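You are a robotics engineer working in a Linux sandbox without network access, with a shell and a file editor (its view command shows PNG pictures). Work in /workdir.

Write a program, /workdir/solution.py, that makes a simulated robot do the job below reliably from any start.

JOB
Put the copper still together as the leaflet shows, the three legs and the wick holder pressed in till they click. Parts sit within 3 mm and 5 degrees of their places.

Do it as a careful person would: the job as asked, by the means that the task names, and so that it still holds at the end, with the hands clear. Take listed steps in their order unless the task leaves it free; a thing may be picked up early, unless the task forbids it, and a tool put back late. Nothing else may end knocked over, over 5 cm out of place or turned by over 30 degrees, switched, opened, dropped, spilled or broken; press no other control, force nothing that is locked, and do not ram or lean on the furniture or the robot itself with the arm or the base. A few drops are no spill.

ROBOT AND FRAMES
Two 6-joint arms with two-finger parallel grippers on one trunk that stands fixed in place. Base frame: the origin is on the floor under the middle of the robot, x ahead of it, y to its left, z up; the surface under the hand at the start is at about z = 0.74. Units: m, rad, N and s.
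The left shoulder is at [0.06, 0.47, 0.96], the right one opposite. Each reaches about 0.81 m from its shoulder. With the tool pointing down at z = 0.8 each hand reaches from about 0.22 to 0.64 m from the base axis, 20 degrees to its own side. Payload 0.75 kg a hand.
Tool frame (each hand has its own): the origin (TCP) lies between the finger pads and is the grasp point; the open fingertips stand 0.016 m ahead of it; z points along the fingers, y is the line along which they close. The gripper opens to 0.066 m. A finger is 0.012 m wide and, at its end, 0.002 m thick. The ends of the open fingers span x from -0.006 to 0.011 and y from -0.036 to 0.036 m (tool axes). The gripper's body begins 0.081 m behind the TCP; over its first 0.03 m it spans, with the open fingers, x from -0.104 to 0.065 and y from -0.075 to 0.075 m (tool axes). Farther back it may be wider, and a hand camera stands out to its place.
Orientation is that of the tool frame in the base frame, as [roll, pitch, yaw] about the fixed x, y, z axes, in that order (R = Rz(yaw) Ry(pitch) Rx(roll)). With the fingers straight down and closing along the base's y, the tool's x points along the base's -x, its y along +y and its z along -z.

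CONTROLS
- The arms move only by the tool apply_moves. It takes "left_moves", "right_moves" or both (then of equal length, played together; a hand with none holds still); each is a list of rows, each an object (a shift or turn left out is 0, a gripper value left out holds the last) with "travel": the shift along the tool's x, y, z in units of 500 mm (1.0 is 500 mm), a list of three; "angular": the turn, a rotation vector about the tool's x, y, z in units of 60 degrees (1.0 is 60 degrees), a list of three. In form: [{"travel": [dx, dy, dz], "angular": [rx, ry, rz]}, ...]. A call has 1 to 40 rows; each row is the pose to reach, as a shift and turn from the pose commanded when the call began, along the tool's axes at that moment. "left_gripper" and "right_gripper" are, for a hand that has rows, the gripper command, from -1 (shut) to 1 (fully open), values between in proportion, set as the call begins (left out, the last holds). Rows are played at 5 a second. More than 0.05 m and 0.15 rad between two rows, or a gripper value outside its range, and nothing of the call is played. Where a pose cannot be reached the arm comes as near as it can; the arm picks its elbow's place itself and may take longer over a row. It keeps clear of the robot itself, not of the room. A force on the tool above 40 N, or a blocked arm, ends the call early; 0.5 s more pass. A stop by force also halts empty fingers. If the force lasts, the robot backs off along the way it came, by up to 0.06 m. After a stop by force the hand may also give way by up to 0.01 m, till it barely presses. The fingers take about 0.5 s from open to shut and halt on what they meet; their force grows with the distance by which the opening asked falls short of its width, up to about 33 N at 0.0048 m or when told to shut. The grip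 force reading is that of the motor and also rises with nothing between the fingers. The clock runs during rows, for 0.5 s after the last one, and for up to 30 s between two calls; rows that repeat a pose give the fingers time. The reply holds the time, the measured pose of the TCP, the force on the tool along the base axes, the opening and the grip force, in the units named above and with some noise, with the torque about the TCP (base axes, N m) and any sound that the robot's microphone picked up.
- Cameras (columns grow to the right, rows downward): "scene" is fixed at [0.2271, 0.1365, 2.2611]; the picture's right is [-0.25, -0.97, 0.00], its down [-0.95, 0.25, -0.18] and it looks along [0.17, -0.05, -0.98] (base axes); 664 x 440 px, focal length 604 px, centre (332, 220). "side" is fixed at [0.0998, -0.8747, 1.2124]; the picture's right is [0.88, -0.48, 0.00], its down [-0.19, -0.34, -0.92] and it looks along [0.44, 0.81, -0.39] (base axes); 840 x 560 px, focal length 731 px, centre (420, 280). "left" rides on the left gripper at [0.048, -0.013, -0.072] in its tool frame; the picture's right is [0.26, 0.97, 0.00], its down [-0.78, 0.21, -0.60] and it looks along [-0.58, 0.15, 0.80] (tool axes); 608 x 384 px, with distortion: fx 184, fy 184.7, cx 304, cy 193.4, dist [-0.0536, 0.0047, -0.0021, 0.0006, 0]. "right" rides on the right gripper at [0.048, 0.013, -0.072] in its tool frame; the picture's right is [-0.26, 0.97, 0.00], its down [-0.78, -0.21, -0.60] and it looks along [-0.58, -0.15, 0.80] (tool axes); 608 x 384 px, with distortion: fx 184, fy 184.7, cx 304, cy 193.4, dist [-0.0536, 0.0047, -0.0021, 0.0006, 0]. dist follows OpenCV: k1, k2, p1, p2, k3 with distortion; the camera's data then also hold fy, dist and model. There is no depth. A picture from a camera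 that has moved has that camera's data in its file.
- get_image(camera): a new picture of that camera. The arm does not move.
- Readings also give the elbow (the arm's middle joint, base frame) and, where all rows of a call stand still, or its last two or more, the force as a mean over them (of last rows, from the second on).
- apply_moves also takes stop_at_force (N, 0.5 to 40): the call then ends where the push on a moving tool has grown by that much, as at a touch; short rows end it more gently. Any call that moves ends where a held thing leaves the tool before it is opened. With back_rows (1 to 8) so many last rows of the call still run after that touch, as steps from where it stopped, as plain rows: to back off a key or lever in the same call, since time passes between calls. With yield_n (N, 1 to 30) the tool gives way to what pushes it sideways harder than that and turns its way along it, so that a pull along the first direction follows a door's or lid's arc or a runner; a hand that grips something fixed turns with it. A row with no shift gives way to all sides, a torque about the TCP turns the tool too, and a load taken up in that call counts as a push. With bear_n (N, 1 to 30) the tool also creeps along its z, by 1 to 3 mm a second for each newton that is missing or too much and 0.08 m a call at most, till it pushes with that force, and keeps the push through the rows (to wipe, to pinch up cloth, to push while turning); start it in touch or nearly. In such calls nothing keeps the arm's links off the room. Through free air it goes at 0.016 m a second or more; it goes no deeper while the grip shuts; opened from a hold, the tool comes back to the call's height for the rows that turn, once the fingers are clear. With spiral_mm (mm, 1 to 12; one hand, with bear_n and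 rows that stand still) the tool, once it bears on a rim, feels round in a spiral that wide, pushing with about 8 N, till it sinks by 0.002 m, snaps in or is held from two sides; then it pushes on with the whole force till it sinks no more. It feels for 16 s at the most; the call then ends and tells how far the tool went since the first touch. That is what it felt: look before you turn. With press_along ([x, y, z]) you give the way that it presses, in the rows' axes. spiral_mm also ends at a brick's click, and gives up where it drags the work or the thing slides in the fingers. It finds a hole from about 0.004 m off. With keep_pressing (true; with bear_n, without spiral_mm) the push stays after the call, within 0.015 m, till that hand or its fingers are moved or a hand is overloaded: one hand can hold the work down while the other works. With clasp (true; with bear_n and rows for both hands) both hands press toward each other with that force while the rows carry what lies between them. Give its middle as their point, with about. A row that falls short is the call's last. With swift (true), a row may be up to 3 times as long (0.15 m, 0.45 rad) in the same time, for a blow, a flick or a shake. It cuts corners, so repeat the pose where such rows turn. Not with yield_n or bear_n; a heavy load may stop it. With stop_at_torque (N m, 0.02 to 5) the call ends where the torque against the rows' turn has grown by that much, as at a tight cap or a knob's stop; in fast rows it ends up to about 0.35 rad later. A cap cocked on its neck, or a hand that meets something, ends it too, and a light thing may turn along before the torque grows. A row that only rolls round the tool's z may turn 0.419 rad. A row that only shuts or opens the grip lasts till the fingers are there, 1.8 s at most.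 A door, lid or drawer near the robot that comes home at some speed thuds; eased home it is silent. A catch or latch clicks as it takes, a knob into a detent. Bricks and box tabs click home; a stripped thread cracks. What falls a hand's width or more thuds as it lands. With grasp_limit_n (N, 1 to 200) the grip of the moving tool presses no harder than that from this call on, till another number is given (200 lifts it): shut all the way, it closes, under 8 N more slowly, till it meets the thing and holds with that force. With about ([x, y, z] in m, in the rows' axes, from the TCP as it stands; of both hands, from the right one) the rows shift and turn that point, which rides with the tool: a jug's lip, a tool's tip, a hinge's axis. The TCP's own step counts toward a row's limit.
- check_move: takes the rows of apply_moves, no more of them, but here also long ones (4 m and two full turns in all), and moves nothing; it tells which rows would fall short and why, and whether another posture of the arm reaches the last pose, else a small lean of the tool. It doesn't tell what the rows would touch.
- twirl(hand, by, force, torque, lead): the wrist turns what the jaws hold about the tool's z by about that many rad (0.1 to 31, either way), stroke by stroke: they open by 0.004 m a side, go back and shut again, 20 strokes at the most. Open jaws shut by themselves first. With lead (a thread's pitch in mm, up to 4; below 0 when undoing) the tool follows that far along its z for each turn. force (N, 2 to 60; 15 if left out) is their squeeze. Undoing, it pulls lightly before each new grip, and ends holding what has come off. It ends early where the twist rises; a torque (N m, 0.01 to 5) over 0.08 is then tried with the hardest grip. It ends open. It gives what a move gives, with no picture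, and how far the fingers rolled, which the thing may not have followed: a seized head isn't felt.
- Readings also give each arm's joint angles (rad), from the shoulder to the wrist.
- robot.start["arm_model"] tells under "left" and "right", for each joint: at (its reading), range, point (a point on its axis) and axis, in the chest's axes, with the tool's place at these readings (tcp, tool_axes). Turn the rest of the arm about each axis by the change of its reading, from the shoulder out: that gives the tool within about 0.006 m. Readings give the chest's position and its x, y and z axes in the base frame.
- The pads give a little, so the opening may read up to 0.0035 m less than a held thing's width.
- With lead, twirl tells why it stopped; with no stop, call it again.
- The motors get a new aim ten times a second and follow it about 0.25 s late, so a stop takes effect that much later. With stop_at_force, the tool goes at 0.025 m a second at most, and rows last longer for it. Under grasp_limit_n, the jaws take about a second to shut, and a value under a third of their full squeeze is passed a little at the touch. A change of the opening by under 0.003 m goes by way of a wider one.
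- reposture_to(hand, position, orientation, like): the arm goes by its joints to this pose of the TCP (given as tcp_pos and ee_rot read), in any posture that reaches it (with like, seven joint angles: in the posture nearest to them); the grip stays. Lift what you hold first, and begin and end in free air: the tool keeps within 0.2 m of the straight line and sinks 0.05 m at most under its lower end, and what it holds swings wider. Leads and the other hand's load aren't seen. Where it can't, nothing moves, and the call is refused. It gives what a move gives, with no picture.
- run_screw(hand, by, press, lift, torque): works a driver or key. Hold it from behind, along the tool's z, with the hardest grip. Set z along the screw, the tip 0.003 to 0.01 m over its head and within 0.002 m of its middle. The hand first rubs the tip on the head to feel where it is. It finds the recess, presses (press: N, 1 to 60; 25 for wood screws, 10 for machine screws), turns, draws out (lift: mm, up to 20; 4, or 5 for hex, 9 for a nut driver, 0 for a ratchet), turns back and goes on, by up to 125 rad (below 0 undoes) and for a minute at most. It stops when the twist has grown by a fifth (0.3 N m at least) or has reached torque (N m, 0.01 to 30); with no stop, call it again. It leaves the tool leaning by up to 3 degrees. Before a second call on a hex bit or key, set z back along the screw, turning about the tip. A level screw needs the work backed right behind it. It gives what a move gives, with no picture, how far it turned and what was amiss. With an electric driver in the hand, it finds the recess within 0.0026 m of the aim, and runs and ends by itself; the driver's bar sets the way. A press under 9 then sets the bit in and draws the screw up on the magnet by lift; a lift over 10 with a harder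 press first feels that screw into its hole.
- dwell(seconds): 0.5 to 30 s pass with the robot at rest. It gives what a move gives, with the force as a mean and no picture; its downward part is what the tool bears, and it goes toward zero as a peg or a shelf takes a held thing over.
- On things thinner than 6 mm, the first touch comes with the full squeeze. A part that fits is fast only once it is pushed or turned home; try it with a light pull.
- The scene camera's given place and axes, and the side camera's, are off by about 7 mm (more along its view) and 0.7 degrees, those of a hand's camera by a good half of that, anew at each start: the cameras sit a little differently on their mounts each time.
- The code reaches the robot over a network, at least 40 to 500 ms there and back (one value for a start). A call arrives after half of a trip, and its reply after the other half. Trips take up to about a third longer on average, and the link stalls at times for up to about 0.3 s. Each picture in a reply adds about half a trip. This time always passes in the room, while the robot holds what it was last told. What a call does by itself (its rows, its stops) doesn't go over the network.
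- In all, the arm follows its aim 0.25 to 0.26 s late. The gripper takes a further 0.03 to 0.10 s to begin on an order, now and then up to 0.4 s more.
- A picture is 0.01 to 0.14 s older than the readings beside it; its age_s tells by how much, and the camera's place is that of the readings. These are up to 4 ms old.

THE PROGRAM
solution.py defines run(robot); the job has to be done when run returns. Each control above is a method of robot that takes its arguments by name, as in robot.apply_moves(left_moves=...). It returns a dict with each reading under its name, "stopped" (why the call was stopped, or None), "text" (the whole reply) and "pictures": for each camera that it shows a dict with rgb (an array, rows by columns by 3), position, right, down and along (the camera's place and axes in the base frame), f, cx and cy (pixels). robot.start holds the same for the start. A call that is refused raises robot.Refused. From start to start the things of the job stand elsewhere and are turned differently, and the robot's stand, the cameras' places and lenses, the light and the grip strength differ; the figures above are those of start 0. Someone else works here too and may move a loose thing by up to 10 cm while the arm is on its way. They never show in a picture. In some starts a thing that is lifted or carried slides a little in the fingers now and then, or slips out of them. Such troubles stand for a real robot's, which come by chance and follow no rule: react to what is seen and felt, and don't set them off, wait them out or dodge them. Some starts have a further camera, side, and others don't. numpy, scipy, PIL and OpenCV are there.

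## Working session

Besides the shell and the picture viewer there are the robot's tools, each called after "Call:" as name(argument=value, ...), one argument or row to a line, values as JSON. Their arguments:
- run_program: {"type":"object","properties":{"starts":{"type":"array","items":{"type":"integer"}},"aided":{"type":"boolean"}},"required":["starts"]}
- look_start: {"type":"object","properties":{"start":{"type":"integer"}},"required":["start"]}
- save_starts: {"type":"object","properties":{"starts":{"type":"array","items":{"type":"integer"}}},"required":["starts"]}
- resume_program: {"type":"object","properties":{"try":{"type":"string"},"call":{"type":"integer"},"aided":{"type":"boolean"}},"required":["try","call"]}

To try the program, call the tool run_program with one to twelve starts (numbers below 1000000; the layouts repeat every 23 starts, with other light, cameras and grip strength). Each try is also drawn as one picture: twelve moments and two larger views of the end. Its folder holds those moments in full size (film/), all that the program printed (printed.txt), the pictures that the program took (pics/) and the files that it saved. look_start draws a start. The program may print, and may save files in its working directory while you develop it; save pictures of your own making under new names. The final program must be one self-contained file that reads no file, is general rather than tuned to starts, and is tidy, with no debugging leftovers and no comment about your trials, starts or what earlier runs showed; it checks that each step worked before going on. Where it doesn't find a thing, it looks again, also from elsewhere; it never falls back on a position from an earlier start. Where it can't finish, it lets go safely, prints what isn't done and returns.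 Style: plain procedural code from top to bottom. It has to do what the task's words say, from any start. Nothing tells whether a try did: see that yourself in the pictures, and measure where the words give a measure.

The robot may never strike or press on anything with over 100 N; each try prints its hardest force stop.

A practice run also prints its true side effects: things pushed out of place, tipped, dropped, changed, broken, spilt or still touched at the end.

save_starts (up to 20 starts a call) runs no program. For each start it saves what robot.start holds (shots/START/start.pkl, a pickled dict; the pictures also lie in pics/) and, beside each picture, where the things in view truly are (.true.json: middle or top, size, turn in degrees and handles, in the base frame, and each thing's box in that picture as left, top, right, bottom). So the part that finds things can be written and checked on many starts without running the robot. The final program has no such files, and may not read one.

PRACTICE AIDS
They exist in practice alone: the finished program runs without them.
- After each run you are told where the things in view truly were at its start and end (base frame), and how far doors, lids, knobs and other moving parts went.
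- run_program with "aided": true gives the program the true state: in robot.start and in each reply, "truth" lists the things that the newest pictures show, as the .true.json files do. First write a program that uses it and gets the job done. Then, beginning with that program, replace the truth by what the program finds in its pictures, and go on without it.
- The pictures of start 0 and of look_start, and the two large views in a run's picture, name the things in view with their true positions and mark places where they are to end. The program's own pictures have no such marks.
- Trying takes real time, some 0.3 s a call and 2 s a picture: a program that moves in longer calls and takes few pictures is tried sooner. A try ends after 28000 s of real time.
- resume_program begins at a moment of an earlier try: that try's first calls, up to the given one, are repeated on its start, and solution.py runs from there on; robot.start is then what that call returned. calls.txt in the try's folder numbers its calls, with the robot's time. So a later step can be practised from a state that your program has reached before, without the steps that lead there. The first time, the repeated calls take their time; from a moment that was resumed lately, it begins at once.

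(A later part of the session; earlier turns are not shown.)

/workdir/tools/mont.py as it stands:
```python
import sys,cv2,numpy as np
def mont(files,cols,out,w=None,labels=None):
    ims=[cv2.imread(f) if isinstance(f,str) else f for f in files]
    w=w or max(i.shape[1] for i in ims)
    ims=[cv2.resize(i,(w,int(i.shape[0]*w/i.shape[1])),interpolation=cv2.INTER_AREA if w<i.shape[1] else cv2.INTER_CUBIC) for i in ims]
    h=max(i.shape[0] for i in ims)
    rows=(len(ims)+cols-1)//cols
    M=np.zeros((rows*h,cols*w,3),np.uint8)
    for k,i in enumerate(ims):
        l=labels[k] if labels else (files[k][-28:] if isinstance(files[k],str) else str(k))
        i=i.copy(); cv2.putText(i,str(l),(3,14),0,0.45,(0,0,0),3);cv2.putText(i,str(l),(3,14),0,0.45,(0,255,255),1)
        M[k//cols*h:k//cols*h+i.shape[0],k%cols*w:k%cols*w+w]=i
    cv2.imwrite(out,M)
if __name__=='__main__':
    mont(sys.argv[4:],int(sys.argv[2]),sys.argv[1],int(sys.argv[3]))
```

```bash
cd /workdir; cat src/a_geom.py src/c_fit.py
```

```text
import cv2
import numpy as np
from scipy.spatial import ConvexHull

MM = 0.001
TABLE = 0.74
EYE = np.eye(4)
X, Y, Z = np.eye(3)


# ---------------------------------------------------------------- poses

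def unit(v):
    return v / (np.linalg.norm(v, axis=-1, keepdims=True) + 1e-12)


def cross(a, b):
    return np.stack([a[..., 1] * b[..., 2] - a[..., 2] * b[..., 1], a[..., 2] * b[..., 0] - a[..., 0] * b[..., 2],
                     a[..., 0] * b[..., 1] - a[..., 1] * b[..., 0]], -1)


def rot(w):
    return cv2.Rodrigues(np.asarray(w, float))[0]


def rotvec(R):
    w = np.array([R[2, 1] - R[1, 2], R[0, 2] - R[2, 0], R[1, 0] - R[0, 1]]) / 2
    return w if R.trace() > 2.9999 else cv2.Rodrigues(np.ascontiguousarray(R))[0][:, 0]


def frame(p=(0, 0, 0), R=None):
    T = np.eye(4)
    T[:3, 3] = p
    if R is not None:
        T[:3, :3] = R
    return T


def inv(T):
    return frame(-T[:3, :3].T @ T[:3, 3], T[:3, :3].T)


def apply(T, P):
    return np.asarray(P) @ T[:3, :3].T + T[:3, 3]


def turn_about(point, w):
    R = rot(w)
    return frame(point - R @ point, R)


def screw(twist):
    """The rigid motion of a twist (shift of the origin, turn)."""
    v, w = twist[:3], twist[3:]
    a = max(np.linalg.norm(w), 1e-4)
    wv = cross(w, v)
    return frame(v + (1 - np.cos(a)) / a ** 2 * wv + (a - np.sin(a)) / a ** 3 * cross(w, wv), rot(w))


def angle(a, b):
    return np.arctan2(np.linalg.norm(cross(a, b), axis=-1), np.sum(a * b, axis=-1))


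def swing(a, b):
    """The shortest turn that takes direction a to direction b."""
    axis = cross(a, b)
    if np.linalg.norm(axis) < 1e-9:
        axis = cross(a, X if abs(a[0]) < 0.9 else Y)
    return rot(unit(axis) * angle(a, b))


def heading(v):
    return np.arctan2(v[1], v[0])


def level(a):
    return np.array([np.cos(a), np.sin(a), 0.0])


def wrap(a):
    return (a + np.pi) % (2 * np.pi) - np.pi


def at(x=0.0, y=0.0, z=0.0, yaw=0.0):
    """A frame from millimetres and degrees."""
    return frame(np.array([x, y, z]) * MM, rot(Z * np.radians(yaw)))


# ---------------------------------------------------------------- solids

COPPER, BRASS, GREEN, STEEL, WHITE, BROWN, WALNUT, PINE, DARK, FINGER, NOTHING = range(11)


def lathe(rows, place=EYE, drawn=True):
    """A turned solid. Rows are (radius, height[, material from here on]) in mm, anticlockwise round its section."""
    P = np.array([row[:2] for row in rows], float) * MM
    stuff = []
    for row in rows:
        stuff.append(row[2] if len(row) > 2 else stuff[-1])
    stuff = np.array(stuff)
    step = np.roll(P, -1, 0) - P
    normal = unit(np.c_[step[:, 1], -step[:, 0]])
    crease = (np.sum(normal * np.roll(normal, 1, 0), 1) < 0.8) | (stuff != np.roll(stuff, 1))
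    middle = np.array([0, 0, (P[:, 1].min() + P[:, 1].max()) / 2])
    return dict(kind='lathe', P=P, step=step, normal=normal, crease=crease, stuff=stuff, place=place, drawn=drawn,
                face=np.flatnonzero(2 * P[:, 0] + step[:, 0] > 0), hides=True,
                middle=apply(place, middle), radius=np.hypot(P[:, 0], P[:, 1] - middle[2]).max())


def tube(a, b, radius, stuff):
    a, b = np.array(a, float), np.array(b, float)
    length = np.linalg.norm(b - a)
    solid = lathe([(0, 0, stuff), (radius, 0), (radius, length), (0, length)], frame(a * MM, swing(Z, unit(b - a))))
    solid['crease'][:] = False
    solid['ends'] = False
    return solid


def hull(points, stuff, drawn=True, hides=True):
    """A convex solid from its corners in mm."""
    P = np.array(points, float) * MM
    H = ConvexHull(P)
    lines = []
    for i, corners in enumerate(H.simplices):
        for k, j in enumerate(H.neighbors[i]):
            if j > i and H.equations[i, :3] @ H.equations[j, :3] < 0.99999:
                lines.append([*P[np.delete(corners, k)], H.equations[i, :3], H.equations[j, :3]])
    middle = (P.min(0) + P.max(0)) / 2
    return dict(kind='hull', P=P, planes=np.unique(H.equations.round(7), axis=0), lines=np.array(lines), stuff=stuff,
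                place=EYE, drawn=drawn, hides=hides, middle=middle, radius=np.linalg.norm(P - middle, axis=1).max())


def block(xs, ys, zs, stuff, **more):
    return hull([(x, y, z) for x in xs for y in ys for z in zs], stuff, **more)


def mark(points, normal=Z):
    """A closed line drawn on a flat face, such as the mouth of a hole."""
    P = np.array(points, float) * MM
    lines = np.array([[a, b, normal, normal] for a, b in zip(P, np.roll(P, -1, 0))])
    return dict(kind='mark', P=P, lines=lines, place=EYE, drawn=True, hides=False, middle=P.mean(0),
                radius=np.linalg.norm(P - P.mean(0), axis=1).max())


def mouth(x, y, z, radius):
    solid = lathe([(radius, z, DARK), (radius + 0.01, z), (radius, z + 0.01)], at(x, y))
    solid.update(hides=False, crease=np.array([True, False, False]), ends=False, face=np.array([], int))
    return solid


def pierce(solid, origin, rays):
    """Distance along each ray to the solid, and the material there (solid's own frame)."""
    if solid['kind'] == 'hull':
        planes = solid['planes']
        rate = rays @ planes[:, :3].T + 1e-12
        t = -(planes[:, :3] @ origin + planes[:, 3]) / rate
        near = np.where(rate < 0, t, -np.inf).max(1)
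        far = np.where(rate > 0, t, np.inf).min(1)
        return np.where((near < far) & (near > 0), near, np.inf), np.full(len(rays), solid['stuff'])
    k = solid['face']
    P, step, (nr, nz) = solid['P'][k], solid['step'][k], solid['normal'][k].T
    c = nr * P[:, 0] + nz * (P[:, 1] - origin[2])
    flat, dot, dz = rays[:, :1] ** 2 + rays[:, 1:2] ** 2, rays[:, :2] @ origin[:2, None], rays[:, 2:]
    home = origin[:2] @ origin[:2]
    A = nr ** 2 * flat - (nz * dz) ** 2 + 1e-14
    B = nr ** 2 * dot + nz * c * dz
    root = B ** 2 - A * (nr ** 2 * home - c ** 2)
    t = (-B - np.sign(nr) * np.sqrt(np.maximum(root, 0))) / A
    r = np.sqrt(np.maximum(home + t * (2 * dot + t * flat), 0)) - P[:, 0]
    z = origin[2] + t * dz - P[:, 1]
    along = (r * step[:, 0] + z * step[:, 1]) / np.sum(step ** 2, 1)
    t = np.where((root > -1e-12) & (t > 0) & (np.abs(along - 0.5) <= 0.5) & (np.abs(r * nr + z * nz) < 1e-5), t, np.inf)
    return t.min(1), solid['stuff'][k][t.argmin(1)]


def cast(bodies, origin, rays):
    """For each ray: distance, material and index of the first body that it meets. A body is (solids, pose)."""
    depth, stuff, which = np.full(len(rays), np.inf), np.full(len(rays), NOTHING), np.full(len(rays), -1)
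    for i, (solids, T) in enumerate(bodies):
        o, d = (origin - T[:3, 3]) @ T[:3, :3], rays @ T[:3, :3]
        for solid in solids:
            if not solid['hides']:
                continue
            to = solid['middle'] - o
            gap = to @ to - solid['radius'] ** 2
            near = np.flatnonzero(d @ to > np.sqrt(gap)) if gap > 0 else np.arange(len(d))
            if len(near):
                S = solid['place']
                t, s = pierce(solid, (o - S[:3, 3]) @ S[:3, :3], d[near] @ S[:3, :3])
                first = t < depth[near]
                depth[near[first]], stuff[near[first]], which[near[first]] = t[first], s[first], i
    return depth, stuff, which


def spread(counts):
    """For runs of the given lengths: the run of each sample and its fraction along that run."""
    run = np.repeat(np.arange(len(counts)), counts)
    return run, (np.arange(len(run)) - (np.cumsum(counts) - counts)[run] + 0.5) / counts[run]


def outline(solid, eye, spacing):
    """Points on the creases and outlines that face an eye (solid's own frame), their tangents and which are outlines."""
    if solid['kind'] != 'lathe':
        a, b, n1, n2 = solid['lines'].transpose(1, 0, 2)
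        f1, f2 = np.sum(n1 * (eye - a), 1) > 0, np.sum(n2 * (eye - a), 1) > 0
        sharp = (np.sum(n1 * n2, 1) < 0.8) | (solid['kind'] == 'mark')
        keep = (f1 != f2) | (f1 & sharp)
        a, b, rim = a[keep], b[keep], (f1 != f2)[keep]
        run, u = spread(np.round(np.linalg.norm(b - a, axis=1) / spacing).astype(int))
        return a[run] + u[:, None] * (b - a)[run], unit(b - a)[run], rim[run]
    P, step, (nr, nz) = solid['P'], solid['step'], solid['normal'].T
    out, toward = np.hypot(eye[0], eye[1]) + 1e-9, heading(eye)
    lean = nz * (eye[2] - P[:, 1]) - nr * P[:, 0]
    k, u = spread(np.where(P[:, 0] > 0, np.maximum(8, np.round(2 * np.pi * P[:, 0] / spacing)), 0).astype(int))
    phi = 2 * np.pi * u
    f1, f2 = (nr[j] * out * np.cos(phi) + lean[j] > 0 for j in (k, k - 1))
    convex = (np.roll(nr, 1) * nz - np.roll(nz, 1) * nr)[k] > 0
    rim = (f1 != f2) & convex & solid.get('ends', True)
    keep = rim | (solid['crease'][k] & ((f1 & f2) | (len(solid['face']) == 0)))
    k, phi, rim = k[keep], phi[keep] + toward, rim[keep]
    c, s = np.cos(phi), np.sin(phi)
    points, tangents = [np.c_[P[k, 0] * c, P[k, 0] * s, P[k, 1]]], [np.c_[-s, c, 0 * c]]
    sides = np.array([j for j in solid['face'] if nr[j] > 0.05 and abs(lean[j]) < nr[j] * out], int)
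    j, u = spread(np.round(np.linalg.norm(step[sides], axis=1) / spacing + 0.1).astype(int))
    j = sides[j]
    for sign in (1, -1):
        phi = toward + sign * np.arccos(-lean[j] / (nr[j] * out))
        c, s, (r, z) = np.cos(phi), np.sin(phi), (P[j] + u[:, None] * step[j]).T
        points.append(np.c_[r * c, r * s, z])
        tangents.append(unit(np.c_[step[j, 0] * c, step[j, 0] * s, step[j, 1]]))
    return np.vstack(points), np.vstack(tangents), np.r_[rim, np.ones(2 * len(j), bool)]


# ---------------------------------------------------------------- pictures

def make_view(picture):
    axes = np.array([picture['right'], picture['down'], picture['along']], float).T
    u, _, vt = np.linalg.svd(axes)
    rgb = np.asarray(picture['rgb'], np.float32)
    r, g, b = rgb.transpose(2, 0, 1)
    tones = np.dstack([(r + g + b) / 3, 1.3 * (r - g), 0.8 * (g - b)])
    return dict(T=frame(picture['position'], u @ vt), f=np.array([picture['f'], picture.get('fy', picture['f'])]),
                c=np.array([picture['cx'], picture['cy']]) - 0.5, dist=np.array(picture.get('dist', np.zeros(5)), float),
                rgb=rgb, tones=cv2.GaussianBlur(tones, (0, 0), 0.6), size=np.array(rgb.shape[1::-1]))


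def pixels(view, P):
    """Where points given in the camera's own frame fall in its picture."""
    depth = np.maximum(P[..., 2], 1e-3)
    x, y = P[..., 0] / depth, P[..., 1] / depth
    k1, k2, p1, p2, k3 = view['dist']
    r = np.minimum(x * x + y * y, 9)
    grow = 1 + r * (k1 + r * (k2 + r * k3))
    return np.stack([x * grow + 2 * p1 * x * y + p2 * (r + 2 * x * x),
                     y * grow + p1 * (r + 2 * y * y) + 2 * p2 * x * y], -1) * view['f'] + view['c']


def project(view, P):
    return pixels(view, apply(inv(view['T']), P))


def rays_of(view, uv):
    K = np.array([[view['f'][0], 0, view['c'][0]], [0, view['f'][1], view['c'][1]], [0, 0, 1]])
    xy = cv2.undistortPointsIter(np.asarray(uv, float).reshape(-1, 1, 2), K, view['dist'], None, None, (1, 20, 0))[:, 0]
    return unit(np.c_[xy, np.ones(len(xy))]) @ view['T'][:3, :3].T


def inside(view, uv, margin=3):
    return np.all((uv > margin) & (uv < view['size'] - 1 - margin), axis=-1)


def sample(image, uv):
    uv = uv.astype(np.float32)
    return cv2.remap(image, uv[..., 0], uv[..., 1], cv2.INTER_LINEAR, borderMode=cv2.BORDER_REPLICATE)


def edges_in(view, bodies, names, spacing=3.0):
    """The edges of the named bodies that this view should show. bodies maps each name to (solids, pose)."""
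    eye, order = view['T'][:3, 3], list(bodies)
    points, tangents, rims, owners = [np.zeros((0, 3))], [np.zeros((0, 3))], [np.zeros(0, bool)], [np.zeros(0, int)]
    for name in names:
        solids, T = bodies[name]
        for solid in solids:
            to = apply(T, solid['middle']) - eye
            if solid['drawn'] and to @ view['T'][:3, 2] > -solid['radius']:
                S = T @ solid['place']
                p, t, rim = outline(solid, apply(inv(S), eye), spacing * max(np.linalg.norm(to), 0.06) / view['f'][0])
                points.append(apply(S, p))
                tangents.append(t @ S[:3, :3].T)
                rims.append(rim)
                owners.append(np.full(len(p), order.index(name)))
    P, tangent, rim, owner = np.vstack(points), np.vstack(tangents), np.concatenate(rims), np.concatenate(owners)
    uv = project(view, P)
    ray, reach = unit(P - eye), np.linalg.norm(P - eye, axis=1)
    side = cross(ray, tangent)
    keep = inside(view, uv) & (ray @ view['T'][:3, 2] > 0.3) & (np.linalg.norm(side, axis=1) > 0.25)
    P, tangent, rim, owner, uv, ray, reach, side = (a[keep] for a in (P, tangent, rim, owner, uv, ray, reach, side))
    side = unit(side) * 0.8 / view['f'][0]
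    depth, stuff, which = (a.reshape(2, -1) for a in cast(bodies.values(), eye, unit(np.vstack([ray - side, ray + side]))))
    slack = 0.3 * MM + reach / view['f'][0]
    keep = (depth.max(0) > reach - slack) & ~np.any((which != owner) & (depth < reach - 3 * slack), 0)
    keep &= np.any(which == owner, 0)
    along = unit(project(view, P + 1e-4 * tangent) - uv)
    normal = along[:, ::-1] * [-1, 1]
    normal *= np.sign(np.sum(normal * (project(view, P + side * reach[:, None]) - uv), 1))[:, None]
    found = dict(P=P, uv=uv, normal=normal, rim=rim, owner=owner, stuff=stuff.T, own=(which == owner).T)
    return {key: value[keep] for key, value in found.items()}


def edge_peaks(view, edges, width):
    """Across each edge sample, the places and strengths of the picture's edges."""
    step = 0.5 if width < 7 else 1.0
    offsets = np.arange(-width - 2 * step, width + 2.1 * step, step)
    normal = edges['normal'][:, None]
    line = edges['uv'][:, None] + offsets[:, None] * normal
    before, on, after = (sample(view['tones'], line + k * normal[..., ::-1] * [-1, 1]) for k in (-1.2, 0, 1.2))
    mean = (before + on + after) / 3
    across = np.sum((mean[:, 2:] - mean[:, :-2]) ** 2, -1) / (2 * step) ** 2
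    skew = np.sum((after - before)[:, 1:-1] ** 2, -1) / 2.4 ** 2
    g = np.sqrt(across)
    a, b, c = g[:, :-2], g[:, 1:-1], g[:, 2:]
    strength = np.where((b > a) & (b >= c), (across / (across + 6 * skew + 30))[:, 1:-1], 0)
    place = offsets[2:-2] + step * np.clip((c - a) / (2 * (2 * b - a - c) + 1e-6), -0.5, 0.5)
    best = np.argsort(-strength, 1)[:, :5]
    return np.take_along_axis(place, best, 1), np.take_along_axis(strength, best, 1)


def freedom(names, pivot, shifts=(), turns=()):
    """Ways in which the named bodies or views may move together, each as a twist of one standard deviation."""
    twists = [np.r_[v, 0, 0, 0] for v in shifts] + [np.r_[cross(pivot, np.asarray(w)), w] for w in turns]
    return [(names, twist) for twist in twists]


def fit(views, bodies, names, freedoms, widths=(10, 5, 3), hidden=None):
    """Moves bodies and views within their freedoms till the named bodies' edges lie on the pictures' edges.

    Returns the new views and bodies and, for each name, the edge samples' count and how well they matched (0 to 1).
    """
    order = list(bodies)
    basis = {name: np.zeros((6, len(freedoms))) for name in order + list(views)}
    for k, (moved, twist) in enumerate(freedoms):
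        for name in moved:
            basis[name][:, k] = twist
    moving = [name for name in basis if basis[name].any()]
    first = {**{name: T for name, (_, T) in bodies.items()}, **{name: view['T'] for name, view in views.items()}}
    z = np.zeros(len(freedoms))
    spread_of = np.eye(len(z))
    bases = np.array([basis[name] for name in order])
    for width in widths:
        rows, places, strengths, owners = [], [], [], []
        for key, view in views.items():
            edges = edges_in(view, bodies, names, 2.5 if width < 7 else 4)
            if len(edges['P']):
                P, normal = edges['P'], edges['normal']
                grad = np.stack([np.sum((project(view, P + 1e-5 * e) - edges['uv']) * normal, 1) for e in np.eye(3)], 1) * 1e5
                rows.append(np.einsum('ni,nik->nk', np.c_[grad, cross(P, grad)], (bases - basis[key])[edges['owner']]))
                place, strength = edge_peaks(view, edges, width)
                places.append(place)
                strengths.append(strength)
                owners.append(edges['owner'])
        if not rows:
            return dict(views=views, bodies=bodies, match={name: (0, 0.0) for name in names}, z=z, spread=spread_of, score=0)
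        J, place, strength, owner = np.vstack(rows), np.vstack(places), np.vstack(strengths), np.concatenate(owners)
        dz = np.zeros(len(z))
        for sigma in np.geomspace(width / 2.2, max(0.55, width / 6), 7):
            miss = place - (J @ dz)[:, None]
            like = strength * np.exp(-0.5 * (miss / sigma) ** 2)
            share = like / (like.sum(1, keepdims=True) + 0.15)
            weight = 0.25 / sigma ** 2
            info = weight * (J.T * share.sum(1)) @ J + np.eye(len(z))
            dz += 1.3 * np.linalg.solve(info, weight * J.T @ np.sum(share * miss, 1) - z - dz)
        z += dz
        spread_of = np.linalg.inv(info)
        poses = {name: screw(basis[name] @ z) @ first[name] for name in moving}
        views = {key: dict(view, T=poses.get(key, view['T'])) for key, view in views.items()}
        bodies = {name: (solids, poses.get(name, T)) for name, (solids, T) in bodies.items()}
    hit = np.max(strength * np.exp(-0.5 * ((place - (J @ dz)[:, None]) / 0.8) ** 2), 1)
    match = {name: (int(np.sum(owner == order.index(name))), float(np.sum(hit[owner == order.index(name)])
             / max(1, np.sum(owner == order.index(name))))) for name in names}
    return dict(views=views, bodies=bodies, match=match, z=z, spread=spread_of, basis=basis,
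                score=float(0.25 * np.sum(np.log((hit + 0.15) / 0.35)) - z @ z / 2))
```

```bash
cd /workdir; cat src/shapes_dev.py; cat par.json; cat tools/dev.py tools/ba.py tools/geo.py
```

```text
# parametrised shapes for measuring
import json,os
PAR=dict(
 burner=dict(sh=26,nr=11,nz=33,hr=7,hi=6,hz=37),
 wick=dict(pr=6,z1=8,z2=18,tr=3.6,z3=21,wr=3,R=11.8),
 thermo=dict(sr=2.5,z1=12),
 grid=dict(t=1.5,sr=3,z1=14,kr=7),
 column=dict(sr=25.3,z1=8,ir=25.8,R=28.4),
 pot=dict(fr=27,fz=4,r1=35,r2=40,r3=42,r4=41,r5=37,r6=30,cz=54,cr=29,ir=26),
 onion=dict(sr=25.3,z1=8,r0=27,r1=30.5,r2=31.5,r3=29,r4=23,r5=14,nz=41,nr=9.5,hr=6.5,hi=5),
 funnel=dict(sr=4,z1=12,z2=28,ir=16.5,cr=5),
 cooler=dict(sr=4,z0=10,R=29,b0=42,b1=45,ir=27.5,br=27),
 coil=dict(R=23.5,ir=16,top=56,cr=9.5,cz=72,hr=6.5,hi=5,z0=0.5),
 bottle=dict(sh=41,r1=15,z1=47,nz=50,nr=9,hr=6),
 leg=dict(pr=5.5,z1=12,z2=77,tr=4,gap=45),
 ring=dict(R=54,ir=32.5,hR=44,hr=4.6,a0=90,ox=0,oy=0),
 bracket=dict(ir=30,t=7,w=11,hw=5.5,nw=7),
 base=dict(h=24,bx=-65,by=-3,br=24.7,hR=44,hr=6,a0=90,cx=80,cy=-3,cr=19,px=80,py=49,pw=8,pz=146,tw=5,lx0=-18,lx1=53,ly0=-59,ly1=-45),
 pipe=dict(ax=-72.5,bx=72.5,z1=31,z2=70.5,tr=7,hr=3.5,r=5.4,x1=-35,h0=45,h1=52,x2=66,h2=36,h3=28,ez=10,pr=4.5,pz=21,cr=8.3,ct=2.5,er=6.5),
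 ltray=dict(x0=-65,x1=185,y0=-67,y1=253,rx0=-50,rx1=166,ry0=200,ry1=230,rz=22,h1=93,h1r=6.5,h2=140,h2r=3,ra=26,rw=3,rl=52),
 rtray=dict(x0=-125,x1=125,y0=-290,y1=30,w=15,za=41.5,zb=21.5,cx=90,cy=-80,cw=23,cz=20,fx=82,fy=-190,fw=20,fz=20),
 finger=dict(tz=16,ta=-3.5,tb=8.5,ty=0,to=2,vx=2.5,vz=-5,ia=-16,ib=15,oa=-24,ob=23,iy=8,oy=22,kx=33,kz=-56,ky=27,ki=9,ra=-26,rz=-63,ry=10,ro=27),
)
if os.path.exists('/workdir/par.json'):
    for k,v in json.load(open('/workdir/par.json')).items(): PAR[k].update({a:b for a,b in v.items() if a in PAR[k]})
def build(n,q=None):
    class p: pass
    for k,v in (q or PAR[n.rstrip('B')]).items(): setattr(p,k,v)
    if n=='burner': return [lathe([(0,0,STEEL),(23,0),(24,1),(24,p.sh),(p.nr,p.nz),(p.nr,38),(p.hr,38),(p.hi,p.hz),(p.hi,26),(0,26)])]
    if n=='wick': return [lathe([(0,0,BRASS),(p.pr-1,0),(p.pr,1),(p.pr,p.z1),(p.R,p.z1),(p.R,p.z2),(p.tr,p.z2),(p.tr,p.z3),(p.wr,p.z3,WHITE),(p.wr,27),(p.wr-1,28),(0,28)])]
    if n=='thermo': return [lathe([(0,0,STEEL),(p.sr,0),(p.sr,p.z1),(15,p.z1),(15,23,WHITE),(0,23)])]
    if n=='grid': return [lathe([(0,0,STEEL),(25,0),(25,p.t),(p.sr,p.t),(p.sr,p.z1),(p.kr,p.z1),(p.kr,25),(p.kr-1,26),(0,26)])]
    if n=='column': return [lathe([(p.sr-3,0,BRASS),(p.sr-0.8,0),(p.sr,0.8),(p.sr,p.z1,COPPER),(p.R,p.z1),(p.R,46),(p.ir,46),(p.ir,p.z1+2,BRASS),(p.sr-3,p.z1)])]
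    if n=='pot': return [lathe([(0,0,COPPER),(p.fr,0),(p.fr,p.fz),(p.r1,11),(p.r2,20),(p.r3,29),(p.r4,37),(p.r5,45),(p.r6,p.cz-0.5),(p.cr,p.cz,BRASS),(p.cr,70),(p.ir,70),(p.ir,p.cz+1,COPPER),(p.r3-3,29),(p.fr,5),(0,5)])]
    if n=='onion': return [lathe([(0,0,BRASS),(p.sr-0.8,0),(p.sr,0.8),(p.sr,p.z1,COPPER),(p.r0,p.z1+0.1),(p.r1,14),(p.r2,20),(p.r3,26),(p.r4,32),(p.r5,37.5),(p.nr,p.nz,BRASS),(p.nr,53),(p.hr,53),(p.hi,51.5),(p.hi,40),(0,40)])]
    if n=='funnel': return [lathe([(0,0,WHITE),(p.sr,0),(p.sr,p.z1),(p.cr,p.z1+0.1),(19,p.z2),(19,36),(p.ir,36),(p.ir,p.z2+1),(0,p.z1+1)])]
    if n=='cooler': return [lathe([(0,0,COPPER),(p.sr,0),(p.sr,p.z0),(p.br,p.z0),(p.R,p.z0+2),(p.R,p.b0,BRASS),(33,p.b0),(33,p.b1),(p.R,p.b1,COPPER),(p.R,78),(p.ir,78),(p.ir,p.z0+2),(0,p.z0+2)])]
    if n=='coil': return [lathe([(p.ir+2,p.z0,COPPER),(p.R-3,p.z0),(p.R-1,p.z0+1),(p.R,p.z0+3),(p.R,p.top-3),(p.R-1,p.top-1),(p.R-3,p.top),(p.ir+3,p.top),(p.ir+1,p.top-1),(p.ir,p.top-3),(p.ir,3)]),lathe([(0,p.cz-4,COPPER),(4,p.cz-4,BRASS),(p.cr,p.cz),(p.cr,88),(p.hr,88),(p.hi,86.5),(p.hi,p.cz+2),(0,p.cz+2)])]
    if n=='bottle': return [lathe([(0,0,BROWN),(17,0),(18,1),(18,p.sh),(p.r1,p.z1),(p.nr,p.nz),(p.nr,60),(p.hr,60),(p.hr,45),(0,45)])]
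    if n=='leg': return [lathe([(0,0,STEEL),(p.pr-1,0),(p.pr,1),(p.pr,p.z1,GREEN),(8,p.z1),(8,p.z2),(p.tr,p.z2,STEEL),(p.tr,85.5),(p.tr-1.5,87),(0,87)])]
    if n=='ring': return [lathe([(p.ir,0,GREEN),(p.R,0),(p.R,5),(p.ir,5)],at(p.ox,p.oy))]+[mouth(p.ox+p.hR*np.cos(a),p.oy+p.hR*np.sin(a),5,p.hr) for a in np.radians(p.a0+np.arange(3)*120)]
    if n=='bracket':
        y=63-p.w
        return [lathe([(p.ir,0,GREEN),(36,0),(36,p.t),(p.ir,p.t)]),block((-p.w,p.w),(y-p.w,63),(0,30),GREEN),block((-p.nw,p.nw),(33,y-p.w+2),(0,p.t),GREEN,drawn=False),mark([(a*p.hw,y+b*p.hw,30) for a,b in ((1,1),(1,-1),(-1,-1),(-1,1))])]
    if n=='base':
        return [block((-135,135),(-66,66),(0,p.h),WALNUT),mouth(p.bx,p.by,p.h,p.br),mouth(p.cx,p.cy,p.h,p.cr),block((p.px-p.pw,p.px+p.pw),(p.py-p.pw,p.py+p.pw),(p.h,p.pz),BRASS),block((p.px-p.tw,p.px+p.tw),(p.py-p.tw,p.py+p.tw),(p.pz,174),BRASS),
            mark([(p.lx0,p.ly0,p.h),(p.lx1,p.ly0,p.h),(p.lx1,p.ly1,p.h),(p.lx0,p.ly1,p.h)])]+[mouth(p.bx+p.hR*np.cos(a),p.by+p.hR*np.sin(a),p.h,p.hr) for a in np.radians(p.a0+np.arange(3)*120)]
    if n=='pipe':
        return [lathe([(0,p.pz,BRASS),(p.pr,p.pz),(p.pr,p.z1),(p.cr,p.z1),(p.cr,p.z1+p.ct),(p.tr,p.z1+p.ct,COPPER),(p.tr,p.z2),(p.hr,p.z2),(p.hr,p.z2-12),(0,p.z2-12)],at(p.ax)),
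            lathe([(0,0,BRASS),(p.pr,0),(p.pr,p.ez),(p.cr,p.ez),(p.cr,p.ez+p.ct),(p.er,p.ez+p.ct,COPPER),(p.er,p.ez+9),(p.r,p.ez+11),(p.r,p.h3),(0,p.h3)],at(p.bx)),
            tube((p.ax+4,0,p.h0),(p.x1,0,p.h1),p.r,COPPER),tube((p.x1,0,p.h1),(p.x2,0,p.h2),p.r,COPPER),tube((p.x2,0,p.h2),(p.bx,0,p.h3),p.r,COPPER)]
    if n=='ltray':
        return [block((p.x0,p.x1),(p.y0,p.y1),(0,8),PINE),block((p.rx0,p.rx1),(p.ry0,p.ry1),(8,p.rz),PINE),mouth(p.h1,215,p.rz,p.h1r),mouth(p.h2,215,p.rz,p.h2r)]+[block((-p.rl,p.rl),(y-p.rw,y+p.rw),(8,16.5),PINE) for y in (-p.ra,p.ra)]
    if n=='rtray':
        return [block((p.x0,p.x1),(p.y0,p.y1),(0,8),PINE)]+[block((x-w,x+w),(y-w,y+w),(8,z),PINE) for x,y,w,z in ((-72.5,0,p.w,p.za),(72.5,0,p.w,p.zb),(p.cx,p.cy,p.cw,p.cz),(p.fx,p.fy,p.fw,p.fz))]
    if n in ('finger','fingerB'):
        s=1 if n=='finger' else -1
        def pair(x,z):
            u=(p.tz-z)/(p.tz+45);return [(x,s*(p.ty+(p.iy-p.ty)*u),z),(x,s*(p.to+(p.oy-p.to)*u),z)]
        def H(pts,**k): return hull([q for x,z in pts for q in pair(x,z)],FINGER,**k)
        ex=lambda a,b,z: a+(b-a)*(p.tz-z)/(p.tz+45)
        return [H([(p.ta,p.tz),(p.tb,p.tz),(ex(p.tb,p.ob,p.vz),p.vz),(ex(p.ta,p.oa,p.vz),p.vz)]),
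                H([(ex(p.ta,p.oa,p.vz),p.vz),(p.vx,p.vz),(p.ia,-45),(p.oa,-45)]),H([(ex(p.tb,p.ob,p.vz),p.vz),(p.vx,p.vz),(p.ib,-45),(p.ob,-45)]),
                H([(p.ib,-45),(p.ob,-45),(p.kx-3,-50),(p.kx,p.kz),(p.kx-3,p.rz),(p.kx-9,p.kz)],drawn=False),H([(p.ia,-45),(p.oa,-45),(p.ra,p.kz),(p.ra+4,p.rz),(p.ia-3,p.rz)],drawn=False),
                block((p.ra+5,p.kx-7),(s*p.ry,s*p.ro),(-85,p.rz+3),FINGER,drawn=False)]
FULL={'still base':'base','spirit burner':'burner','pot ring':'ring','copper pot':'pot','herb grid':'grid','herb column':'column','onion head':'onion','catch bottle':'bottle','porcelain funnel':'funnel','cooler bracket':'bracket','cooling pot':'cooler','cooling coil':'coil','swan neck pipe':'pipe','thermometer':'thermo','wick holder':'wick','stand leg':'leg'}
def true_pose(t):
    n=FULL[t['name']];T=frame(t['centre'],rot(Z*np.radians(t['yaw'])))
    return T@frame([0,-0.0135 if n=='bracket' else 0,-t['size'][2]/2])
{"burner": {"sh": 26, "nr": 11, "nz": 33, "hr": 7, "hi": 6, "hz": 37}, "wick": {"pr": 6, "z1": 8, "z2": 18, "tr": 3.6, "z3": 21, "wr": 3, "R": 11.8}, "thermo": {"sr": 2.5, "z1": 12}, "grid": {"t": 1.5, "sr": 3, "z1": 14, "kr": 7}, "column": {"sr": 25.3, "z1": 8, "ir": 25.8, "R": 28.4}, "pot": {"fr": 27, "fz": 4, "r1": 35, "r2": 40, "r3": 42, "r4": 41, "r5": 37, "r6": 30, "cz": 54, "cr": 29, "ir": 26}, "onion": {"sr": 25.3, "z1": 8, "r0": 27, "r1": 30.5, "r2": 31.5, "r3": 29, "r4": 23, "r5": 14, "nz": 41, "nr": 9.5, "hr": 6.5, "hi": 5}, "funnel": {"sr": 4, "z1": 12, "z2": 28, "ir": 16.5, "cr": 5}, "cooler": {"sr": 4, "z0": 10, "R": 29, "b0": 42, "b1": 45, "ir": 27.5, "br": 27}, "coil": {"R": 23.5, "ir": 16, "top": 56, "cr": 9.5, "cz": 72, "hr": 6.5, "hi": 5, "z0": 0.5}, "bottle": {"sh": 41, "r1": 15, "z1": 47, "nz": 50, "nr": 9, "hr": 6}, "leg":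 {"pr": 5.5, "z1": 12, "z2": 77, "tr": 4, "gap": 45}, "ring": {"R": 54, "ir": 32.5, "hR": 44, "hr": 4.6, "a0": 90, "ox": 0, "oy": 0}, "bracket": {"ir": 30, "t": 7, "w": 11, "hw": 5.5, "nw": 7}, "base": {"h": 24, "bx": -65, "by": -3, "br": 24.7, "hR": 44, "hr": 6, "a0": 90, "cx": 80, "cy": -3, "cr": 19, "px": 80, "py": 49, "pw": 8, "pz": 146, "tw": 5, "lx0": -18, "lx1": 53, "ly0": -59, "ly1": -45}, "pipe": {"ax": -72.5, "bx": 72.5, "z1": 31, "z2": 70.5, "tr": 7, "hr": 3.5, "r": 5.4, "x1": -35, "h0": 45, "h1": 52, "x2": 66, "h2": 36, "h3": 28, "ez": 10, "pr": 4.5, "pz": 21, "cr": 8.3, "ct": 2.5, "er": 6.5}, "ltray": {"x0": -65, "x1": 185, "y0": -67, "y1": 253, "rx0": -50, "rx1": 166, "ry0": 200, "ry1": 230, "rz": 22, "h1": 93, "h1r": 6.5, "h2": 140, "h2r": 3, "ra": 26, "rw": 3, "rl": 52}, "rtray": {"x0": -125, "x1": 125, "y0": -290, "y1": 30, "w": 15, "za": 41.5, "zb": 21.5, "cx": 90, "cy": -80, "cw": 23, "cz": 20, "fx": 82, "fy": -190, "fw": 20, "fz": 20}, "finger": {"tz": 22.205855883076495, "ta": 0.2558966586915752, "tb": 10.590984977630288, "ty": -0.26451966201638605, "to": -0.20260077680773414, "vx": 4.143948388302146, "vz": 4.887200723690352, "ia": -23.826088623257288, "ib": 14.215407677348026, "oa": -23.80686658036924, "ob": 23.238580012916422, "iy": 6.295943968382724, "oy": 34.00048870656305, "kx": 33, "kz": -56, "ky": 27, "ki": 9, "ra": -26, "rz": -63, "ry": 10, "ro": 27}}import sys,pickle,json,glob,time
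sys.path[:0]=['/workdir/tools','/workdir/src']
from geo import pics,load
from mont import mont
for f in ('a_geom','c_fit','shapes_dev'): exec(compile(open(f'/workdir/src/{f}.py').read(),f,'exec'))
np.set_printoptions(precision=2,suppress=True,linewidth=170)
def overlay(view,bodies,names,centre,size,n=300,gamma=0.8,spacing=2.5):
    e=edges_in(view,bodies,names,spacing);c=project(view,np.array(centre));r=size/2/np.linalg.norm(centre-view['T'][:3,3])*view['f'][0]
    r=max(r,np.abs(project(view,centre+np.eye(3)*size/2.4)-c).max())
    s=n/(2*r);flip=-1 if view['T'][2,1]>0 else 1
    M=np.array([[s*flip,0,n/2-s*flip*c[0]],[0,s*flip,n/2-s*flip*c[1]]])
    im=cv2.warpAffine((255*(view['rgb'][...,::-1]/255)**gamma).astype(np.uint8),M,(n,n),flags=cv2.INTER_CUBIC)
    for u in e['uv']@M[:,:2].T+M[:,2]: cv2.circle(im,(int(u[0]*16),int(u[1]*16)),14,(255,60,0),-1,cv2.LINE_AA,4)
    return im
def rect(view,T,u0,u1,v0,v1,res,a=X,b=Y,o=(0,0,0),grid=10,gamma=0.8):
    u,v=np.meshgrid(np.arange(u0,u1,res),np.arange(v1,v0,-res))
    im=sample(view['rgb'][...,::-1].copy(),project(view,apply(T,(np.array(o)+u[...,None]*a+v[...,None]*b)*MM)))
    im=(255*(im/255)**gamma).astype(np.uint8)
    for x in range(int(np.ceil(u0/grid))*grid,int(u1),grid):
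        for y in range(int(np.ceil(v0/grid))*grid,int(v1),grid):
            big=x%(5*grid)==0 and y%(5*grid)==0;p=(int((x-u0)/res),int((v1-y)/res));cv2.circle(im,p,2 if big else 1,(255,0,0),-1)
            if big: cv2.putText(im,f'{x},{y}',(p[0]+2,p[1]-3),0,0.35,(255,0,0),1)
    return im
from scipy.spatial.transform import Rotation
def toolT(r,h): return frame(r[h+'_tcp_pos'],Rotation.from_euler('xyz',r[h+'_ee_rot']).as_matrix())
from dev import *
from scipy.spatial import cKDTree
def raw_edges(solids,T,eye,sp):
    out=[]
    for s in solids:
        if s['drawn']:
            S=T@s['place'];p,t,_=outline(s,apply(inv(S),eye),sp);out.append((apply(S,p),t@S[:3,:3].T))
    return np.vstack([o[0] for o in out]),np.vstack([o[1] for o in out])
def ba(obs,poses,free,widths,psig=3.0,verbose=True,fixed=(),near=0.35):
    """obs: dict(view, cam=var, bodies={name:(shape,var,local)}, names); poses: var->dict(T,T0,sig6)"""
    pv=[k for k in poses];pi={k:6*i for i,k in enumerate(pv)};sp=[(n,k) for n in free for k in PAR[n] if (n,k) not in fixed];si={k:6*len(pv)+i for i,k in enumerate(sp)};N=6*len(pv)+len(sp)
    for width in widths:
        shapes={};pert={}
        def sh(n):
            if n not in shapes: shapes[n]=build(n)
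            return shapes[n]
        data=[]
        for o in obs:
            v=dict(o['view'],T=poses[o['cam']]['T']);eye=v['T'][:3,3]
            B={k:(sh(n),poses[var]['T']@L) for k,(n,var,L) in o['bodies'].items()};order=list(B)
            e=edges_in(v,B,o['names'])
            if len(e['P'])<10: continue
            P=e['P'];grad=np.stack([np.sum((project(v,P+1e-5*a)-e['uv'])*e['normal'],1) for a in np.eye(3)],1)*1e5
            cols={}
            def add(var,m,s):
                J=np.c_[grad,cross(P-poses[var]['T'][:3,3],grad)]*m[:,None]*s
                for j in range(6): cols[pi[var]+j]=cols.get(pi[var]+j,0)+J[:,j]
            add(o['cam'],np.ones(len(P)),-1)
            for i in np.unique(e['owner']):
                n,var,L=o['bodies'][order[i]];m=e['owner']==i;add(var,m*1.0,1);b=n.rstrip('B');T=B[order[i]][1]
                if b in free and m.sum()>15 and np.linalg.norm(P[m]-eye,axis=1).min()<near:
                    spc=0.0004 if b not in('base','ltray','rtray') else 0.0008
                    def disp(solids):
                        Q,t=raw_edges(solids,T,eye,spc);d,j=cKDTree(Q).query(P[m]);D=Q[j]-P[m];D-=t[j]*np.sum(D*t[j],1)[:,None];return np.where(d<0.0012,np.sum(D*grad[m],1),np.nan)
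                    d0=disp(sh(n))
                    for k in PAR[b]:
                        if (b,k) in fixed: continue
                        if (n,k) not in pert: pert[n,k]=build(n,dict(PAR[b],**{k:PAR[b][k]+0.1}))
                        c=np.zeros(len(P));c[m]=np.nan_to_num(disp(pert[n,k])-d0)/0.1;c[np.abs(c)>3*np.linalg.norm(grad,axis=1)*MM]=0;cols[si[b,k]]=cols.get(si[b,k],0)+c
            idx=np.array(list(cols));pl,st=edge_peaks(v,e,width)
            data.append((idx,np.array(list(cols.values())).T,pl,st,o,e['owner'],order))
        w0=np.r_[np.concatenate([1/np.array(poses[k]['sig'])**2 for k in pv]),np.full(len(sp),1/psig**2)]
        z0=np.r_[np.concatenate([np.r_[(poses[k]['T']-poses[k]['T0'])[:3,3],rotvec(poses[k]['T'][:3,:3]@poses[k]['T0'][:3,:3].T)] for k in pv]),np.zeros(len(sp))]
        dz=np.zeros(N)
        for sigma in np.geomspace(width/2.2,max(0.55,width/6),8):
            H=np.diag(w0);g=-w0*(z0+dz)
            for idx,J,pl,st,o,_,_ in data:
                miss=pl-(J@dz[idx])[:,None];like=st*np.exp(-0.5*(miss/sigma)**2);share=like/(like.sum(1,keepdims=True)+0.15);w=0.25/sigma**2
                H[np.ix_(idx,idx)]+=w*(J.T*share.sum(1))@J;g[idx]+=w*J.T@np.sum(share*miss,1)
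            dz+=1.3*np.linalg.solve(H,g)
        for k in pv:
            d=dz[pi[k]:pi[k]+6];T=poses[k]['T'];poses[k]['T']=frame(T[:3,3]+d[:3],rot(d[3:])@T[:3,:3])
        for (n,k) in sp: PAR[n][k]=float(PAR[n][k]+np.clip(dz[si[n,k]],-1.5,1.5))
        stat={}
        for idx,J,pl,st,o,own,order in data:
            hit=np.max(st*np.exp(-0.5*((pl-(J@dz[idx])[:,None])/0.8)**2),1);o['hit']=hit.mean()
            for i in np.unique(own): stat.setdefault(o['bodies'][order[i]][0],[]).append(hit[own==i])
        if verbose: print(width,{k:round(float(np.concatenate(v).mean()),2) for k,v in stat.items()},flush=True)
    sd=np.sqrt(np.diag(np.linalg.inv(H)))
    for n in free: print(n,' '.join(f"{k}={PAR[n][k]:.1f}"+(f"({sd[si[n,k]]:.1f})" if (n,k) in si and sd[si[n,k]]>0.15 else '') for k in PAR[n]))
def save(): json.dump(PAR,open('/workdir/par.json','w'))
MOUNT0={'left':frame([0.0483,-0.0131,-0.0727],rot([-0.5439,-0.4195,1.2639])),'right':frame([0.0483,0.0131,-0.0727],rot([-0.4485,-0.5863,1.758]))}
def var(T,st,sr): return dict(T=T.copy(),T0=T.copy(),sig=np.r_[np.ones(3)*st,np.ones(3)*sr])
import numpy as np, pickle, cv2, json
from scipy.spatial.transform import Rotation as Rot
np.set_printoptions(precision=4,suppress=True,linewidth=160)
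def ray(p,u,v):
    if 'dist' in p:
        K=np.array([[p['f'],0,p['cx']],[0,p['fy'],p['cy']],[0,0,1]])
        x,y=cv2.undistortPointsIter(np.array([[[u,v]]],float),K,np.array(p['dist'],float),None,None,(3,50,1e-9))[0,0]
    else: x,y=(u-p['cx'])/p['f'],(v-p['cy'])/p['f']
    d=x*np.array(p['right'])+y*np.array(p['down'])+np.array(p['along'])
    return np.array(p['position']),d/np.linalg.norm(d)
def tri(obs):
    A=np.zeros((3,3));b=np.zeros(3)
    for p,u,v in obs:
        o,d=ray(p,u,v);M=np.eye(3)-np.outer(d,d);A+=M;b+=M@o
    return np.linalg.solve(A,b)
def onz(p,u,v,z):
    o,d=ray(p,u,v);return o+d*(z-o[2])/d[2]
def load(s): return pickle.load(open(f'/workdir/shots/{s}/start.pkl','rb'))
def proj(p,X):
    X=np.asarray(X,float)-np.array(p['position']);z=X@np.array(p['along']);x=X@np.array(p['right'])/z;y=X@np.array(p['down'])/z
    if 'dist' in p:
        k1,k2,p1,p2,k3=p['dist'];r=x*x+y*y;f=1+k1*r+k2*r*r+k3*r**3
        x,y=x*f+2*p1*x*y+p2*(r+2*x*x),y*f+p1*(r+2*y*y)+2*p2*x*y
    uv=np.stack([p['cx']+p['f']*x,p['cy']+p.get('fy',p['f'])*y],-1);uv[z<=0.005]=-1e4
    return uv
def plane(p,o,a,b,w,h,res):
    u,v=np.meshgrid(np.arange(w)*res,np.arange(h)*res)
    uv=proj(p,np.array(o)+u[...,None]*np.array(a)+v[...,None]*np.array(b)).astype(np.float32)
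    return cv2.remap(p['rgb'][...,::-1],uv[...,0],uv[...,1],cv2.INTER_CUBIC)
def zoom(p,X,size,n=400,gamma=1):
    o=np.array(p['position']);d=np.array(X,float)-o;d/=np.linalg.norm(d)
    a=np.cross(d,[0,0,1.]);a/=np.linalg.norm(a);b=np.cross(d,a)
    im=plane(p,np.array(X)-(a+b)*size/2,a,b,n,n,size/n)
    return np.clip(255*(im/255.)**gamma,0,255).astype(np.uint8)
def pics(run):
    L=pickle.load(open(f'/workdir/runs/{run}/log.pkl','rb'));out=[]
    for l in L:
        if l['kind']=='pic':
            p=dict(l['g']['pictures'][l['cam']]);p.update(tag=l.get('tag'),cam=l['cam'],truth=l['g'].get('truth'),r=l['r']);out.append(p)
    return out
```

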